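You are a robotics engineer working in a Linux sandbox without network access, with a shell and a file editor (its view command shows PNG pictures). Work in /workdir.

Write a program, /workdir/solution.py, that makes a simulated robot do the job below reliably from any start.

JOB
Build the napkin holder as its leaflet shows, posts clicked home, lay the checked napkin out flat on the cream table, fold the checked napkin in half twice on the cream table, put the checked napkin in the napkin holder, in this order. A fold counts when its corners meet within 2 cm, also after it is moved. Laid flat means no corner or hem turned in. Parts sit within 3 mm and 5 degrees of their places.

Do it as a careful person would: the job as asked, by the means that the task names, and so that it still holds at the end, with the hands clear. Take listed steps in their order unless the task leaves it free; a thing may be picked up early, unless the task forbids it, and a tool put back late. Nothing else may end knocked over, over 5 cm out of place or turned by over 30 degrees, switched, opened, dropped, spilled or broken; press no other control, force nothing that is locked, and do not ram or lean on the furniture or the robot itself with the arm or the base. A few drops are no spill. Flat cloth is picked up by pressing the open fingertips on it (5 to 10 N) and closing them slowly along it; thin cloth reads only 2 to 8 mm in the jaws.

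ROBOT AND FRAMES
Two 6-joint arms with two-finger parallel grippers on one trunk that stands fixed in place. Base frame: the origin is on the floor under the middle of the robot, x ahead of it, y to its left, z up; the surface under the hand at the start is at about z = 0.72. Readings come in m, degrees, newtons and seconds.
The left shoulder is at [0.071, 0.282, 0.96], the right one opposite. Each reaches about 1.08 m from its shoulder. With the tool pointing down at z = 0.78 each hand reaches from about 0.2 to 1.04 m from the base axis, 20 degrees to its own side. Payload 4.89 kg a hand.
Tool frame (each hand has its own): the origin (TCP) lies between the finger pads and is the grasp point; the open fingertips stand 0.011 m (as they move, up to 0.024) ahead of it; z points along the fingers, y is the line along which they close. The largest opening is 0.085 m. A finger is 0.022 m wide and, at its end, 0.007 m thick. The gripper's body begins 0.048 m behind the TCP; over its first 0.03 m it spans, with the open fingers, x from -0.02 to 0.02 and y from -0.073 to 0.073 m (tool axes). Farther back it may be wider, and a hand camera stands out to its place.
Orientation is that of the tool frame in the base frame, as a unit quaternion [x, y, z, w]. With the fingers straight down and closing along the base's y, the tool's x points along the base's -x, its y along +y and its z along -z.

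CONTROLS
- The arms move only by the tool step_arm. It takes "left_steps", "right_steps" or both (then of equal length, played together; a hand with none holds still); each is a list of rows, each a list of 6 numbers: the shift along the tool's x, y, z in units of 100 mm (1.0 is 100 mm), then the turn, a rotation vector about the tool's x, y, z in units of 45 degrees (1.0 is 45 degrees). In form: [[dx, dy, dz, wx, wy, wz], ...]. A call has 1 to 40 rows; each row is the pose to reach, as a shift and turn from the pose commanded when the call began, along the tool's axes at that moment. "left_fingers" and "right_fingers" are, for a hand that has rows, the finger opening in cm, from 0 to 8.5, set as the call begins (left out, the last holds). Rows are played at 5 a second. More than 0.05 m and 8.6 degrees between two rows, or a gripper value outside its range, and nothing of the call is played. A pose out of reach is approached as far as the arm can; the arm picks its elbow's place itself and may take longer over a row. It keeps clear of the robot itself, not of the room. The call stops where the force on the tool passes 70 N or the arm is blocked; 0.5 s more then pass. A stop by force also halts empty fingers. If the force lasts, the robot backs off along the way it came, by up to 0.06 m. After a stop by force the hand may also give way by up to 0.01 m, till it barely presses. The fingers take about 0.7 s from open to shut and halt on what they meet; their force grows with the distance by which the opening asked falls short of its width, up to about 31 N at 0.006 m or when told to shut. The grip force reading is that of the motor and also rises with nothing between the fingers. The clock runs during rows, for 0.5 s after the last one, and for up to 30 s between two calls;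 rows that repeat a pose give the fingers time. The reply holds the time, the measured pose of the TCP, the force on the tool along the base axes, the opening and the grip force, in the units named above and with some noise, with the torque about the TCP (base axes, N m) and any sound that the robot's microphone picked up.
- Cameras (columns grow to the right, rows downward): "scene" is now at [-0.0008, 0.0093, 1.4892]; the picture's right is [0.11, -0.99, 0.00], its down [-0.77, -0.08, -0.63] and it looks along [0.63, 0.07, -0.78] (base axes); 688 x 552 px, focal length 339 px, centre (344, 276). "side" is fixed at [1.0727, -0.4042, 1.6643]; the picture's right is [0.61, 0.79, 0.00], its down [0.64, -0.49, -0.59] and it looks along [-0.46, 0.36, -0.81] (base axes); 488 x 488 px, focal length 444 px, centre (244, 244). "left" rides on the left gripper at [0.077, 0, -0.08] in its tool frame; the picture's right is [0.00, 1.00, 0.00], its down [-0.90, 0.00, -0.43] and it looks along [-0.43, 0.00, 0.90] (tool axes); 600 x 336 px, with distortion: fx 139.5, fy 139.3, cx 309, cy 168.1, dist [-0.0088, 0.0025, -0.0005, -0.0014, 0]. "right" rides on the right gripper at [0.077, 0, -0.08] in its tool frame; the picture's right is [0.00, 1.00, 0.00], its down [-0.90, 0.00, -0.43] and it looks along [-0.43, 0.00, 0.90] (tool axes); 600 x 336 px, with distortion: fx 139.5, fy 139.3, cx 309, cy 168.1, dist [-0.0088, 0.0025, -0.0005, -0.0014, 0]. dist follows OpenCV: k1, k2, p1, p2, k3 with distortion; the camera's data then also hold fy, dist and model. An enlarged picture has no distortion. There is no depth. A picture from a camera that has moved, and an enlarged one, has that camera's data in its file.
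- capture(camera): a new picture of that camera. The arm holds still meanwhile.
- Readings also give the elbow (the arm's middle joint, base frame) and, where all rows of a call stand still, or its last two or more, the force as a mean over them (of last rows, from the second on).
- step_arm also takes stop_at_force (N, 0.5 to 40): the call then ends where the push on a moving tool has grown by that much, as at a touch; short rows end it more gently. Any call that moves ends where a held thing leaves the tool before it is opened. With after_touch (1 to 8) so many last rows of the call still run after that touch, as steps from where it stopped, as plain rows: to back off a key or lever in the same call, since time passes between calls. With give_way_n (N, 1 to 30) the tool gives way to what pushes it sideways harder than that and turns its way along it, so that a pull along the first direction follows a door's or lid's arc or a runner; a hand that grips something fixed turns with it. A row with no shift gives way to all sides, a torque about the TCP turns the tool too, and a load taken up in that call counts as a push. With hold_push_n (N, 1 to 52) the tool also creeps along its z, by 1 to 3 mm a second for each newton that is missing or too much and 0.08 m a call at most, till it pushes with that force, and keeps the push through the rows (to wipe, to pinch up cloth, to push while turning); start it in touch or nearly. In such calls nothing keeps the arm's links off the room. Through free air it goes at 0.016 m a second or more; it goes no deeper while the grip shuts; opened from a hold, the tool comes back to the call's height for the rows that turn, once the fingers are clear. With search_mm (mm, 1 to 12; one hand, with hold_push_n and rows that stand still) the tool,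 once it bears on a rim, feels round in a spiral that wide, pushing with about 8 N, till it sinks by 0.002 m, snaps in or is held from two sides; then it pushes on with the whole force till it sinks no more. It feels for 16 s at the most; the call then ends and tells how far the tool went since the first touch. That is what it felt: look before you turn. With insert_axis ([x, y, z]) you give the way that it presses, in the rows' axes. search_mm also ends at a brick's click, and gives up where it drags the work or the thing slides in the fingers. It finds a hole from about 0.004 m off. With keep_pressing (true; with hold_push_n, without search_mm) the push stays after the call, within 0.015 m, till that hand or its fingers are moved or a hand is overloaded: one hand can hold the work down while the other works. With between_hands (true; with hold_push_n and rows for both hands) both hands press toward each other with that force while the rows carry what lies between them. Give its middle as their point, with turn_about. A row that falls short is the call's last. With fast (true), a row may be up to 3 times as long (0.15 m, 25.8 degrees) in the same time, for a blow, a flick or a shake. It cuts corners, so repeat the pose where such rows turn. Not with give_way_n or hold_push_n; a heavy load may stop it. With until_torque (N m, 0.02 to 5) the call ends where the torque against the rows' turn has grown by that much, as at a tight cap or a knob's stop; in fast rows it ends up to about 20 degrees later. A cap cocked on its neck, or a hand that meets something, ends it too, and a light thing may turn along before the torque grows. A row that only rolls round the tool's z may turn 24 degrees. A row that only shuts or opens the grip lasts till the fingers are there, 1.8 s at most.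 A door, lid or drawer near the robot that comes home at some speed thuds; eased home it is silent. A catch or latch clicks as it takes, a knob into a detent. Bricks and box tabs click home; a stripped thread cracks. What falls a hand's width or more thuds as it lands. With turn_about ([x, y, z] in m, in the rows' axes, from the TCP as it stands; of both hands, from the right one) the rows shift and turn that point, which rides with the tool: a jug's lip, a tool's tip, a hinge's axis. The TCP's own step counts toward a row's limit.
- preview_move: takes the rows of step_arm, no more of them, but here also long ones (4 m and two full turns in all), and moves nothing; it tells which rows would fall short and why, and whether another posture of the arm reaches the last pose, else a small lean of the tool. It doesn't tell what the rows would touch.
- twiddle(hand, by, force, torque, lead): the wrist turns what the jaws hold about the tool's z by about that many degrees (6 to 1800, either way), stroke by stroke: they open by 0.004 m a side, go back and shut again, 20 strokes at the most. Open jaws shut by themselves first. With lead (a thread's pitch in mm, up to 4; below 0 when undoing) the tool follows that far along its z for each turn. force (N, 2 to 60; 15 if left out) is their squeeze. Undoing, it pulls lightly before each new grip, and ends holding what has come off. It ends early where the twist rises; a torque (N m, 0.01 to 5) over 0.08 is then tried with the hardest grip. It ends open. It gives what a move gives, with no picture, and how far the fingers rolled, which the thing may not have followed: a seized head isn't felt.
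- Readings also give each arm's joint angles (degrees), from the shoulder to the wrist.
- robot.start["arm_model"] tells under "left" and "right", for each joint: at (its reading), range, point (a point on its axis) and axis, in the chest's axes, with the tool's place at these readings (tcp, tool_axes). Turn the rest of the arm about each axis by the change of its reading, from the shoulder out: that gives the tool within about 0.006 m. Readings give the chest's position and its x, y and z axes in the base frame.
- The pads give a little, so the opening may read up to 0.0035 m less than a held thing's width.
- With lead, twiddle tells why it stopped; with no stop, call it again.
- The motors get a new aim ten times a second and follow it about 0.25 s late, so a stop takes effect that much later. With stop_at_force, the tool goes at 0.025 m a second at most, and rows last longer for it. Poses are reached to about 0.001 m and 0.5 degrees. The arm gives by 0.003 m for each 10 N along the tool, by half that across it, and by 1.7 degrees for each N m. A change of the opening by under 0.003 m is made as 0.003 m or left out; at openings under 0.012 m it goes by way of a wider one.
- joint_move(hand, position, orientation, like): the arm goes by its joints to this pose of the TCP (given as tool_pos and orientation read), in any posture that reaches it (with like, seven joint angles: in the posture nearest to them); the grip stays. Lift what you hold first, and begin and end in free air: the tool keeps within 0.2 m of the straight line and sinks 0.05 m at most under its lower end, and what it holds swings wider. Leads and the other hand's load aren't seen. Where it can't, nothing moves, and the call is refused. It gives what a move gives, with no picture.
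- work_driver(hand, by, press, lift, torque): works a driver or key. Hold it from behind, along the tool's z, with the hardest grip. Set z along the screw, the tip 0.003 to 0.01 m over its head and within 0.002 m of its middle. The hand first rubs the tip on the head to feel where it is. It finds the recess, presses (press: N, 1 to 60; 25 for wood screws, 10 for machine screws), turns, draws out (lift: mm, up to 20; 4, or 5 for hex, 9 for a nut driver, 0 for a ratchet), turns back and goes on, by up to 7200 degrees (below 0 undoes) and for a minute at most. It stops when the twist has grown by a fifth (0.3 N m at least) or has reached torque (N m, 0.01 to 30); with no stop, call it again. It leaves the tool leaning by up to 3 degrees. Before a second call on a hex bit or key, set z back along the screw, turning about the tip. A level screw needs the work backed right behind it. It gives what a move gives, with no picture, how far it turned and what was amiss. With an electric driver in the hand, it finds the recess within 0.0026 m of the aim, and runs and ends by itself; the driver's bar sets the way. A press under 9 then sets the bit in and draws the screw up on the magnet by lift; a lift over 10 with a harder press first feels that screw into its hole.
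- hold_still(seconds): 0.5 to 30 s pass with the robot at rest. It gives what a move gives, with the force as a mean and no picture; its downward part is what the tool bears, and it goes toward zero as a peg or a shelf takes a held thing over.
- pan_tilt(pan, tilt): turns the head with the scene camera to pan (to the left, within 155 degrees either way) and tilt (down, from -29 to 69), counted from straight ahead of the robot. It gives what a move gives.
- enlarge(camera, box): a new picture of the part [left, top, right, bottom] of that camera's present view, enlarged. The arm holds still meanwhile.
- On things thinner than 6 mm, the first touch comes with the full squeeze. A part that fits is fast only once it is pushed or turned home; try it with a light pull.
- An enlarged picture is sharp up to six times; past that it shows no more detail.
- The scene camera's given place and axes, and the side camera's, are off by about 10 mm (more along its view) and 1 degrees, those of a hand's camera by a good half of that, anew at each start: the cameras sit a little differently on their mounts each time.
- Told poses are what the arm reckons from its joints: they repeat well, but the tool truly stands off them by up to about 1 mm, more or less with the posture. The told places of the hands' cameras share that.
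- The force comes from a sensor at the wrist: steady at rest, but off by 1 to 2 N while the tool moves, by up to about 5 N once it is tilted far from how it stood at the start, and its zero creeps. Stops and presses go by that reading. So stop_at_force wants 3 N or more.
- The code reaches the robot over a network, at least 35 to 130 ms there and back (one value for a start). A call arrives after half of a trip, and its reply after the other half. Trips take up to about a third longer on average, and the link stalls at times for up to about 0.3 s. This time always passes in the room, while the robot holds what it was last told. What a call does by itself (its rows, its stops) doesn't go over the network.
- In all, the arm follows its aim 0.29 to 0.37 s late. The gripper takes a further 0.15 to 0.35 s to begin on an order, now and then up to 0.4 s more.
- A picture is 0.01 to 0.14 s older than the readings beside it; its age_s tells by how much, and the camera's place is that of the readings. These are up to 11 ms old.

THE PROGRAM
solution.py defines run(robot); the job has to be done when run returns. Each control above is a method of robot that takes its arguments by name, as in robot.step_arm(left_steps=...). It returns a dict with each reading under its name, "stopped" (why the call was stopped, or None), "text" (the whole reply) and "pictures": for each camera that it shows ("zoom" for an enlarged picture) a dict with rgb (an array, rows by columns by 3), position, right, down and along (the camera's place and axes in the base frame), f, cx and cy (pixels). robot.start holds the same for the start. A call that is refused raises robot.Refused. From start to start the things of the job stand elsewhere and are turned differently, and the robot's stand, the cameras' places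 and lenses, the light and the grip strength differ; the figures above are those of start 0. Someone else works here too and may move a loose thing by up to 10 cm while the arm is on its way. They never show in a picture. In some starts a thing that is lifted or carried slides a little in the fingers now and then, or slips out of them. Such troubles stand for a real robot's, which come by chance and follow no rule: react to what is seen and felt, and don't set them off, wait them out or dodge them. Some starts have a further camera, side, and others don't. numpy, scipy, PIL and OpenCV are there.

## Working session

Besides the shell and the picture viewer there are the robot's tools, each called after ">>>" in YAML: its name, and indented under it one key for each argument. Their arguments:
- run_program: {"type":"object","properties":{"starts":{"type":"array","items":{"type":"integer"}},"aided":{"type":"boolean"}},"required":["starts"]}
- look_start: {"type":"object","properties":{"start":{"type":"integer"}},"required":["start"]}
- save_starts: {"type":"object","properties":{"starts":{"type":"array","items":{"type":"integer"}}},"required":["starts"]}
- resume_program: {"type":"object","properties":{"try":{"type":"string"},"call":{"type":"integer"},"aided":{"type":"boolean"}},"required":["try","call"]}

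Start 0 reads:
t: 0.0
left_tool_pos: [0.6601, 0.336, 0.9814]
left_orientation: [0.0, 1.0, 0.0, 0.001]
left_ft_force: [0.0, 0.0, 0.0]
left_wrist_torque: [0.0, 0.0, 0.0]
left_opening: 0.0853
left_gripper_force: 0.1
left_joint angles: [-4.8, 17.2, 0.0, 94.1, 111.4, 90.0, -4.8]
left_elbow: [0.1858, 0.4239, 1.3659]
right_tool_pos: [0.5375, -0.1566, 0.9994]
right_orientation: [0.0, 1.0, 0.0, 0.0]
right_ft_force: [0.0, 0.0, 0.0]
right_wrist_torque: [0.0, 0.0, 0.0]
right_opening: 0.0853
right_gripper_force: 0.0
right_joint angles: [14.7, 8.4, 0.0, 102.3, 110.7, 90.0, 14.6]
right_elbow: [0.1189, -0.3968, 1.38]
chest position: [0.0, 0.0, 0.9601]
chest axes: [[1.0, 0.0, 0.0], [0.0, 1.0, 0.0], [0.0, 0.0, 1.0]]
head pan, tilt: [6.2, 50.9]
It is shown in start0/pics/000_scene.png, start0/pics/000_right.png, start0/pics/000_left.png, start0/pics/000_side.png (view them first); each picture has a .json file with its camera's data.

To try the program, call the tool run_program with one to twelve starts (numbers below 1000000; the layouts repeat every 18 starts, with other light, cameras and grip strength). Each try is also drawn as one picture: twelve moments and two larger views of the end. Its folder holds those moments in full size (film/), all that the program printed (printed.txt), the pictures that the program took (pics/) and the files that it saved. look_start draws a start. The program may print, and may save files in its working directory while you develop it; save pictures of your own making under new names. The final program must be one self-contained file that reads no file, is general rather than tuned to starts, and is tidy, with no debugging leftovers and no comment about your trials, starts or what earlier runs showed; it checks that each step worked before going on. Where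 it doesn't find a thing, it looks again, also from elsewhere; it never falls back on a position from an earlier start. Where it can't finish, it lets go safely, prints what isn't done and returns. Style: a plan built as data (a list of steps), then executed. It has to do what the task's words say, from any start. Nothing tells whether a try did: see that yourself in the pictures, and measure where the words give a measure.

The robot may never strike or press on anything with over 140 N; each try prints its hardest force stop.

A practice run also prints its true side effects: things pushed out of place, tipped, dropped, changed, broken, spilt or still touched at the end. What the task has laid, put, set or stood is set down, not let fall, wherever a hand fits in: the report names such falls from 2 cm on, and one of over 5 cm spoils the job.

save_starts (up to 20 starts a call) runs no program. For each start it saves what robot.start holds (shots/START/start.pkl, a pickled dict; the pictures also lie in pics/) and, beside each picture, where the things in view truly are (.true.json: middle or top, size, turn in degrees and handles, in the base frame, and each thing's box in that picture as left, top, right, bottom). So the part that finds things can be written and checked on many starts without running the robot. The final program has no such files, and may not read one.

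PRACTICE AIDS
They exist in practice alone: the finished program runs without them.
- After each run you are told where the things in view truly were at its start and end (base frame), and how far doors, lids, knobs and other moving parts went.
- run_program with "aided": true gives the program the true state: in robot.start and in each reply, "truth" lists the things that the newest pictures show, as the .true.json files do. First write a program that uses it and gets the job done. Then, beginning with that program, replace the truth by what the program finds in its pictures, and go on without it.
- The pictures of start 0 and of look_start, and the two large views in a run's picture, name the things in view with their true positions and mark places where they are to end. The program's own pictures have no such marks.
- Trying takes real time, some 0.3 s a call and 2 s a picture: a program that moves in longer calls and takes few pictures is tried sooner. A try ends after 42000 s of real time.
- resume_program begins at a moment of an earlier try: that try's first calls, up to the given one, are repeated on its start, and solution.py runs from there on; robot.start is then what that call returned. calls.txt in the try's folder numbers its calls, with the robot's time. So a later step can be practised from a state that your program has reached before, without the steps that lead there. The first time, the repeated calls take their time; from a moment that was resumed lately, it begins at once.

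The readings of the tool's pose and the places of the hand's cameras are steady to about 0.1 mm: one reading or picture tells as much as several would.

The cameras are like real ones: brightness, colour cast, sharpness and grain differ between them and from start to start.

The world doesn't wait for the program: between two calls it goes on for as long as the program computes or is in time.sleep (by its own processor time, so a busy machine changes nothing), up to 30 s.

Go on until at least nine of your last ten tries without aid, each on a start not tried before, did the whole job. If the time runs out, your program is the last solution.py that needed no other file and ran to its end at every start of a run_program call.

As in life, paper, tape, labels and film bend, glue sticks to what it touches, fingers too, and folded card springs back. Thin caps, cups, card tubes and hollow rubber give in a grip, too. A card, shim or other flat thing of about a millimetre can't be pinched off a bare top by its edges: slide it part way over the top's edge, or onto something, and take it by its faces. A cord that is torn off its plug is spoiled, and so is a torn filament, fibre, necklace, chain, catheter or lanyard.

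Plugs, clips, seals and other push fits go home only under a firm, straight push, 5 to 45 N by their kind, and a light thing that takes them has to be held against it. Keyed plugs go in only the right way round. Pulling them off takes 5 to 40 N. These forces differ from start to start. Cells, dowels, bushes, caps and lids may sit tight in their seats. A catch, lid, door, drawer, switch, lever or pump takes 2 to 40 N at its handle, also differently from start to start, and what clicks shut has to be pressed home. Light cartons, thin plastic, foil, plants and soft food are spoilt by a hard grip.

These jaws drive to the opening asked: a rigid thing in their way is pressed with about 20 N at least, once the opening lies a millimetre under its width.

```bash
cd /workdir; ls -laR . | head -60; cat start0/pics/*.json; nproc; free -g; python3 -c "import cv2, scipy, numpy, sys; print(cv2.__version__, scipy.__version__, numpy.__version__, sys.version)"
```

```text
.:
total 16
drwxr-xr-x  4 agent agent 4096 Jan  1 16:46 .
drwxr-xr-x 22 root  root  4096 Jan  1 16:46 ..
drwxr-xr-x  2 agent agent 4096 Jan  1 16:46 pics
drwxr-xr-x  3 agent agent 4096 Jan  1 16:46 start0

./pics:
total 8
drwxr-xr-x 2 agent agent 4096 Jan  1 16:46 .
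drwxr-xr-x 4 agent agent 4096 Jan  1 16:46 ..

./start0:
total 12
drwxr-xr-x 3 agent agent 4096 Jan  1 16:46 .
drwxr-xr-x 4 agent agent 4096 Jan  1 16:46 ..
drwxr-xr-x 2 agent agent 4096 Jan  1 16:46 pics

./start0/pics:
total 1424
drwxr-xr-x 2 agent agent   4096 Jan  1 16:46 .
drwxr-xr-x 3 agent agent   4096 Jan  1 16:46 ..
-rw-r--r-- 1 agent agent    274 Jan  1  1970 000_left.json
-rw-r--r-- 1 agent agent 271241 Jan  1  1970 000_left.png
-rw-r--r-- 1 agent agent    276 Jan  1  1970 000_right.json
-rw-r--r-- 1 agent agent 245513 Jan  1  1970 000_right.png
-rw-r--r-- 1 agent agent    197 Jan  1  1970 000_scene.json
-rw-r--r-- 1 agent agent 541304 Jan  1  1970 000_scene.png
-rw-r--r-- 1 agent agent    198 Jan  1  1970 000_side.json
-rw-r--r-- 1 agent agent 367906 Jan  1  1970 000_side.png
{"position": [0.5837, 0.3357, 1.0615], "right": [-0.0005, 1.0, 0.0002], "down": [0.9021, 0.0004, 0.4316], "along": [0.4316, 0.0004, -0.9021], "f": 139.5, "cx": 309.0, "cy": 168.1, "fy": 139.3, "dist": [-0.0088, 0.0025, -0.0005, -0.0014, 0], "model": "radial", "age_s": 0.11}{"position": [0.4616, -0.1551, 1.0797], "right": [-0.0004, 1.0, 0.0001], "down": [0.9031, 0.0003, 0.4294], "along": [0.4294, 0.0003, -0.9031], "f": 139.5, "cx": 309.0, "cy": 168.1, "fy": 139.3, "dist": [-0.0088, 0.0025, -0.0005, -0.0014, 0], "model": "radial", "age_s": 0.124}{"position": [-0.0008, 0.0093, 1.4892], "right": [0.1084, -0.9941, 0.0], "down": [-0.7715, -0.0841, -0.6307], "along": [0.627, 0.0684, -0.776], "f": 338.8, "cx": 344.0, "cy": 276.0, "age_s": 0.124}{"position": [1.0727, -0.4042, 1.6643], "right": [0.6096, 0.7927, 0.0], "down": [0.6428, -0.4944, -0.5851], "along": [-0.4638, 0.3567, -0.8109], "f": 444.1, "cx": 244.0, "cy": 244.0, "age_s": 0.134}2
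               total        used        free      shared  buff/cache   available
Mem:               3           0           3           0           0           3
Swap:              0           0           0
4.12.0 1.16.1 2.3.5 3.13.15 (main, Aug  5 2026, 12:25:43) [GCC 15.3.0]
```

View /workdir/start0/pics/000_scene.png

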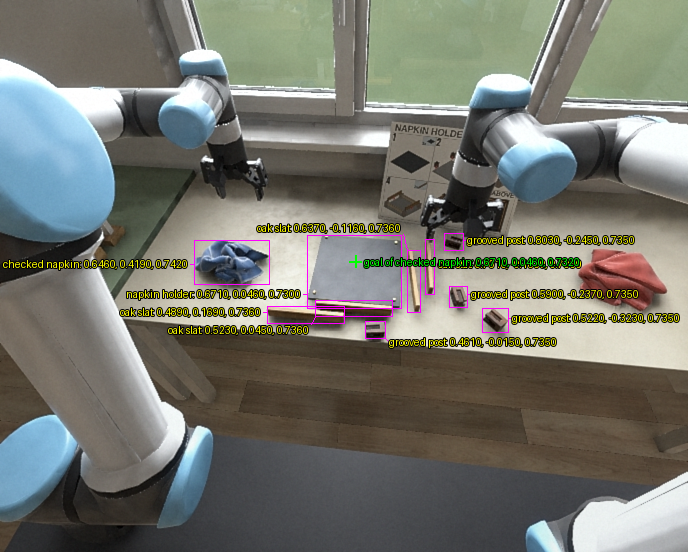

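View /workdir/start0/pics/000_side.png

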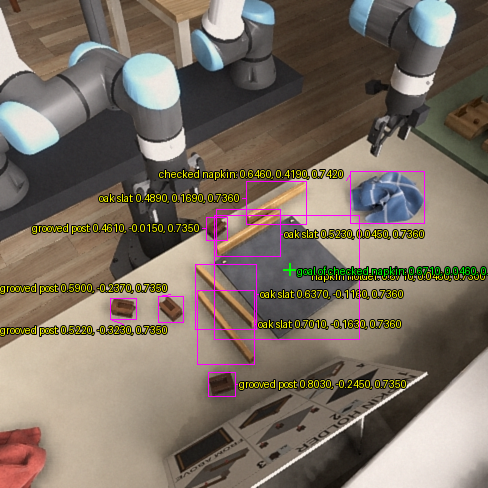

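View /workdir/start0/pics/000_left.png

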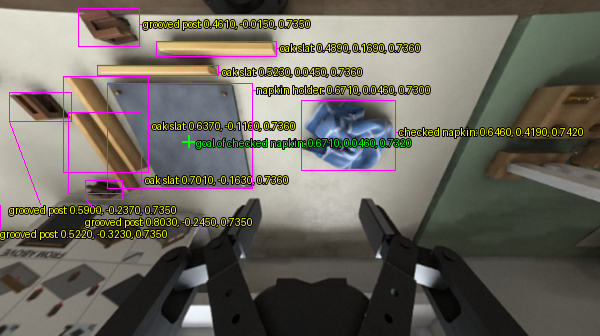

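View /workdir/start0/pics/000_right.png

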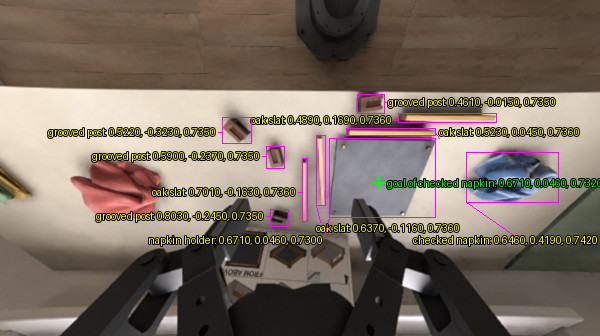

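>>> save_starts:
  starts: [0,1,2,3,4,5,6,7,8,9,10,11,12,13,14,15,16,17]

```text
shots/0: start.pkl, pics/000_scene.true.json, pics/000_right.true.json, pics/000_left.true.json, pics/000_side.true.json
shots/1: start.pkl, pics/000_scene.true.json, pics/000_right.true.json, pics/000_left.true.json, pics/000_side.true.json
shots/2: start.pkl, pics/000_scene.true.json, pics/000_right.true.json, pics/000_left.true.json, pics/000_side.true.json
shots/3: start.pkl, pics/000_scene.true.json, pics/000_right.true.json, pics/000_left.true.json, pics/000_side.true.json
shots/4: start.pkl, pics/000_scene.true.json, pics/000_right.true.json, pics/000_left.true.json, pics/000_side.true.json
shots/5: start.pkl, pics/000_scene.true.json, pics/000_right.true.json, pics/000_left.true.json, pics/000_side.true.json
shots/6: start.pkl, pics/000_scene.true.json, pics/000_right.true.json, pics/000_left.true.json, pics/000_side.true.json
shots/7: start.pkl, pics/000_scene.true.json, pics/000_right.true.json, pics/000_left.true.json, pics/000_side.true.json
shots/8: start.pkl, pics/000_scene.true.json, pics/000_right.true.json, pics/000_left.true.json, pics/000_side.true.json
shots/9: start.pkl, pics/000_scene.true.json, pics/000_right.true.json, pics/000_left.true.json, pics/000_side.true.json
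shots/10: start.pkl, pics/000_scene.true.json, pics/000_right.true.json, pics/000_left.true.json, pics/000_side.true.json
shots/11: start.pkl, pics/000_scene.true.json, pics/000_right.true.json, pics/000_left.true.json, pics/000_side.true.json
shots/12: start.pkl, pics/000_scene.true.json, pics/000_right.true.json, pics/000_left.true.json, pics/000_side.true.json
shots/13: start.pkl, pics/000_scene.true.json, pics/000_right.true.json, pics/000_left.true.json, pics/000_side.true.json
shots/14: start.pkl, pics/000_scene.true.json, pics/000_right.true.json, pics/000_left.true.json, pics/000_side.true.json
shots/15: start.pkl, pics/000_scene.true.json, pics/000_right.true.json, pics/000_left.true.json, pics/000_side.true.json
shots/16: start.pkl, pics/000_scene.true.json, pics/000_right.true.json, pics/000_left.true.json, pics/000_side.true.json
shots/17: start.pkl, pics/000_scene.true.json, pics/000_right.true.json, pics/000_left.true.json, pics/000_side.true.json
```

```bash
cd /workdir; ls -R shots/0; cat shots/0/pics/000_scene.true.json; echo; python3 -c "
import pickle
s=pickle.load(open('shots/0/start.pkl','rb'))
for k,v in s.items():
    if k=='pictures':
        for c,p in v.items(): print(c,{a:(b if a!='rgb' else b.shape) for a,b in p.items()})
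    else: print(repr(k),':',v)
"
```

```text
shots/0:
pics
start.pkl

shots/0/pics:
000_left.json
000_left.png
000_left.true.json
000_right.json
000_right.png
000_right.true.json
000_scene.json
000_scene.png
000_scene.true.json
000_side.json
000_side.png
000_side.true.json
{"time_s": 0.0, "things": [{"name": "oak slat", "centre": [0.523, 0.045, 0.736], "size": [0.203, 0.012, 0.032], "yaw": -90.0, "tilt": 0, "foot_top_z": [0.72, 0.752], "box": [315, 300, 392, 316]}, {"name": "oak slat", "centre": [0.489, 0.169, 0.736], "size": [0.203, 0.012, 0.032], "yaw": 90.0, "tilt": 0, "foot_top_z": [0.72, 0.752], "box": [267, 306, 344, 323]}, {"name": "oak slat", "centre": [0.637, -0.116, 0.736], "size": [0.203, 0.012, 0.032], "yaw": 5.0, "tilt": 0, "foot_top_z": [0.72, 0.752], "box": [407, 250, 420, 312]}, {"name": "oak slat", "centre": [0.701, -0.163, 0.736], "size": [0.203, 0.012, 0.032], "yaw": 0.0, "tilt": 0, "foot_top_z": [0.72, 0.752], "box": [425, 239, 434, 294]}, {"name": "grooved post", "centre": [0.59, -0.237, 0.735], "size": [0.03, 0.03, 0.048], "yaw": -113.0, "tilt": 90, "foot_top_z": [0.72, 0.75], "box": [449, 286, 467, 307]}, {"name": "grooved post", "centre": [0.461, -0.015, 0.735], "size": [0.03, 0.03, 0.048], "yaw": 156.0, "tilt": 90, "foot_top_z": [0.72, 0.75], "box": [365, 321, 385, 338]}, {"name": "grooved post", "centre": [0.803, -0.245, 0.735], "size": [0.03, 0.03, 0.048], "yaw": -52.0, "tilt": 90, "foot_top_z": [0.72, 0.75], "box": [444, 233, 463, 250]}, {"name": "grooved post", "centre": [0.522, -0.323, 0.735], "size": [0.03, 0.03, 0.048], "yaw": 99.0, "tilt": 90, "foot_top_z": [0.72, 0.75], "box": [482, 308, 508, 332]}, {"name": "checked napkin", "centre": [0.646, 0.419, 0.742], "corners": [[0.577, 0.372, 0.728], [0.679, 0.314, 0.747], [0.736, 0.485, 0.738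], [0.655, 0.546, 0.721]], "top_z": 0.787, "own_corners": [[0.589, 0.449, 0.721], [0.632, 0.322, 0.725], [0.679, 0.314, 0.747], [0.668, 0.551, 0.721]], "lies_open": 0.24, "box": [194, 240, 269, 284]}, {"name": "cream table", "top": [0.785, -0.27, 0.72], "size": [1.95, 0.68], "yaw": -90.0}, {"name": "napkin holder", "top": [0.671, 0.046, 0.732], "size": [0.204, 0.204], "yaw": 89.0}, {"name": "napkin holder", "centre": [0.671, 0.046, 0.73], "size": [0.254, 0.254, 0.021], "yaw": 89.0, "tilt": 0, "foot_top_z": [0.72, 0.741], "box": [307, 235, 401, 308]}]}
'stopped' : None
'text' : t: 0.0
left_tool_pos: [0.6601, 0.336, 0.9814]
left_orientation: [0.0, 1.0, 0.0, 0.001]
left_ft_force: [0.0, 0.0, 0.0]
left_wrist_torque: [0.0, 0.0, 0.0]
left_opening: 0.0853
left_gripper_force: 0.1
left_joint angles: [-4.8, 17.2, 0.0, 94.1, 111.4, 90.0, -4.8]
left_elbow: [0.1858, 0.4239, 1.3659]
right_tool_pos: [0.5375, -0.1566, 0.9994]
right_orientation: [0.0, 1.0, 0.0, 0.0]
right_ft_force: [0.0, 0.0, 0.0]
right_wrist_torque: [0.0, 0.0, 0.0]
right_opening: 0.0853
right_gripper_force: 0.0
right_joint angles: [14.7, 8.4, 0.0, 102.3, 110.7, 90.0, 14.6]
right_elbow: [0.1189, -0.3968, 1.38]
chest position: [0.0, 0.0, 0.9601]
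chest axes: [[1.0, 0.0, 0.0], [0.0, 1.0, 0.0], [0.0, 0.0, 1.0]]
head pan, tilt: [6.2, 50.9]
't' : 0.0
'left_tool_pos' : [0.6601, 0.336, 0.9814]
'left_orientation' : [0.0, 1.0, 0.0, 0.001]
'left_ft_force' : [0.0, 0.0, 0.0]
'left_wrist_torque' : [0.0, 0.0, 0.0]
'left_opening' : 0.0853
'left_gripper_force' : 0.1
'left_joint angles' : [-4.8, 17.2, 0.0, 94.1, 111.4, 90.0, -4.8]
'left_elbow' : [0.1858, 0.4239, 1.3659]
'right_tool_pos' : [0.5375, -0.1566, 0.9994]
'right_orientation' : [0.0, 1.0, 0.0, 0.0]
'right_ft_force' : [0.0, 0.0, 0.0]
'right_wrist_torque' : [0.0, 0.0, 0.0]
'right_opening' : 0.0853
'right_gripper_force' : 0.0
'right_joint angles' : [14.7, 8.4, 0.0, 102.3, 110.7, 90.0, 14.6]
'right_elbow' : [0.1189, -0.3968, 1.38]
'chest position' : [0.0, 0.0, 0.9601]
'chest axes' : [[1.0, 0.0, 0.0], [0.0, 1.0, 0.0], [0.0, 0.0, 1.0]]
'head pan, tilt' : [6.2, 50.9]
scene {'position': array([-8.0000e-04,  9.3000e-03,  1.4892e+00]), 'right': array([ 0.1084, -0.9941,  0.    ]), 'down': array([-0.7715, -0.0841, -0.6307]), 'along': array([ 0.627 ,  0.0684, -0.776 ]), 'f': 338.8, 'cx': 344.0, 'cy': 276.0, 'age_s': 0.124, 'rgb': (552, 688, 3)}
right {'position': array([ 0.4616, -0.1551,  1.0797]), 'right': array([-4.e-04,  1.e+00,  1.e-04]), 'down': array([9.031e-01, 3.000e-04, 4.294e-01]), 'along': array([ 4.294e-01,  3.000e-04, -9.031e-01]), 'f': 139.5, 'cx': 309.0, 'cy': 168.1, 'fy': 139.3, 'dist': array([-0.0088,  0.0025, -0.0005, -0.0014,  0.    ]), 'model': 'radial', 'age_s': 0.124, 'rgb': (336, 600, 3)}
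left {'position': array([0.5837, 0.3357, 1.0615]), 'right': array([-5.e-04,  1.e+00,  2.e-04]), 'down': array([9.021e-01, 4.000e-04, 4.316e-01]), 'along': array([ 4.316e-01,  4.000e-04, -9.021e-01]), 'f': 139.5, 'cx': 309.0, 'cy': 168.1, 'fy': 139.3, 'dist': array([-0.0088,  0.0025, -0.0005, -0.0014,  0.    ]), 'model': 'radial', 'age_s': 0.11, 'rgb': (336, 600, 3)}
side {'position': array([ 1.0727, -0.4042,  1.6643]), 'right': array([0.6096, 0.7927, 0.    ]), 'down': array([ 0.6428, -0.4944, -0.5851]), 'along': array([-0.4638,  0.3567, -0.8109]), 'f': 444.1, 'cx': 244.0, 'cy': 244.0, 'age_s': 0.134, 'rgb': (488, 488, 3)}
'arm_model' : {'left': {'at': [-4.82, 17.19, 0.0, 94.13, 111.4, 89.98, -4.79], 'range': [[-170.0, 170.0], [-95.0, 112.0], [0.0, 0.0], [2.0, 164.0], [-66.0, 273.0], [-170.0, 170.0], [-175.0, 175.0]], 'point': [[0.06, 0.42, 0.0], [0.0716, 0.2825, 0.0], [0.0716, 0.2825, 0.0], [0.1858, 0.4236, 0.406], [0.5496, 0.4542, 0.2635], [0.5603, 0.3277, 0.2635], [0.6601, 0.3361, 0.1636]], 'axis': [[0.0, 0.0, -1.0], [-0.084, 0.9965, 0.0], [0.0, 0.0, 0.0], [-0.084, 0.9965, 0.0], [0.084, -0.9965, 0.0], [0.9965, 0.084, 0.0014], [-0.0014, 0.0002, 1.0]], 'slides': [False, False, False, False, False, False, False], 'tcp': [0.6603, 0.336, 0.0216], 'tool_axes': [[-1.0, -0.0005, -0.0014], [-0.0005, 1.0, -0.0002], [0.0014, -0.0002, -1.0]]}, 'right': {'at': [14.65, 8.45, 0.0, 102.32, 110.72, 90.0, 14.63], 'range': [[-170.0, 170.0], [-95.0, 112.0], [0.0, 0.0], [2.0, 164.0], [-66.0, 273.0], [-170.0, 170.0], [-175.0, 175.0]], 'point': [[0.06, -0.42, 0.0], [0.0251, -0.2865, 0.0], [0.0251, -0.2865, 0.0], [0.1186, -0.3974, 0.4204], [0.4732, -0.3047, 0.2814], [0.4411, -0.1819, 0.2814], [0.5378, -0.1566, 0.1814]], 'axis': [[0.0, 0.0, 1.0], [-0.253, 0.9675, 0.0], [0.0, 0.0, 0.0], [-0.253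, 0.9675, 0.0], [0.253, -0.9675, 0.0], [-0.9675, -0.253, 0.0007], [-0.0007, -0.0001, -1.0]], 'slides': [False, False, False, False, False, False, False], 'tcp': [0.5377, -0.1566, 0.0393], 'tool_axes': [[-1.0, -0.0004, 0.0007], [-0.0004, 1.0, -0.0001], [-0.0007, -0.0001, -1.0]]}}
```

```bash
cd /workdir; mkdir -p tmp; python3 -c "
import pickle,cv2,numpy as np
for g in range(3):
    ims=[]
    for i in range(g*6,g*6+6):
        s=pickle.load(open(f'shots/{i}/start.pkl','rb'))
        im=np.ascontiguousarray(s['pictures']['scene']['rgb'][:,:,::-1])
        cv2.putText(im,str(i),(10,30),0,1,(0,0,255),2)
        ims.append(im)
    cv2.imwrite(f'tmp/scenes{g}.png',np.vstack([np.hstack(ims[:3]),np.hstack(ims[3:])]))
"
```

```text
(no output)
```

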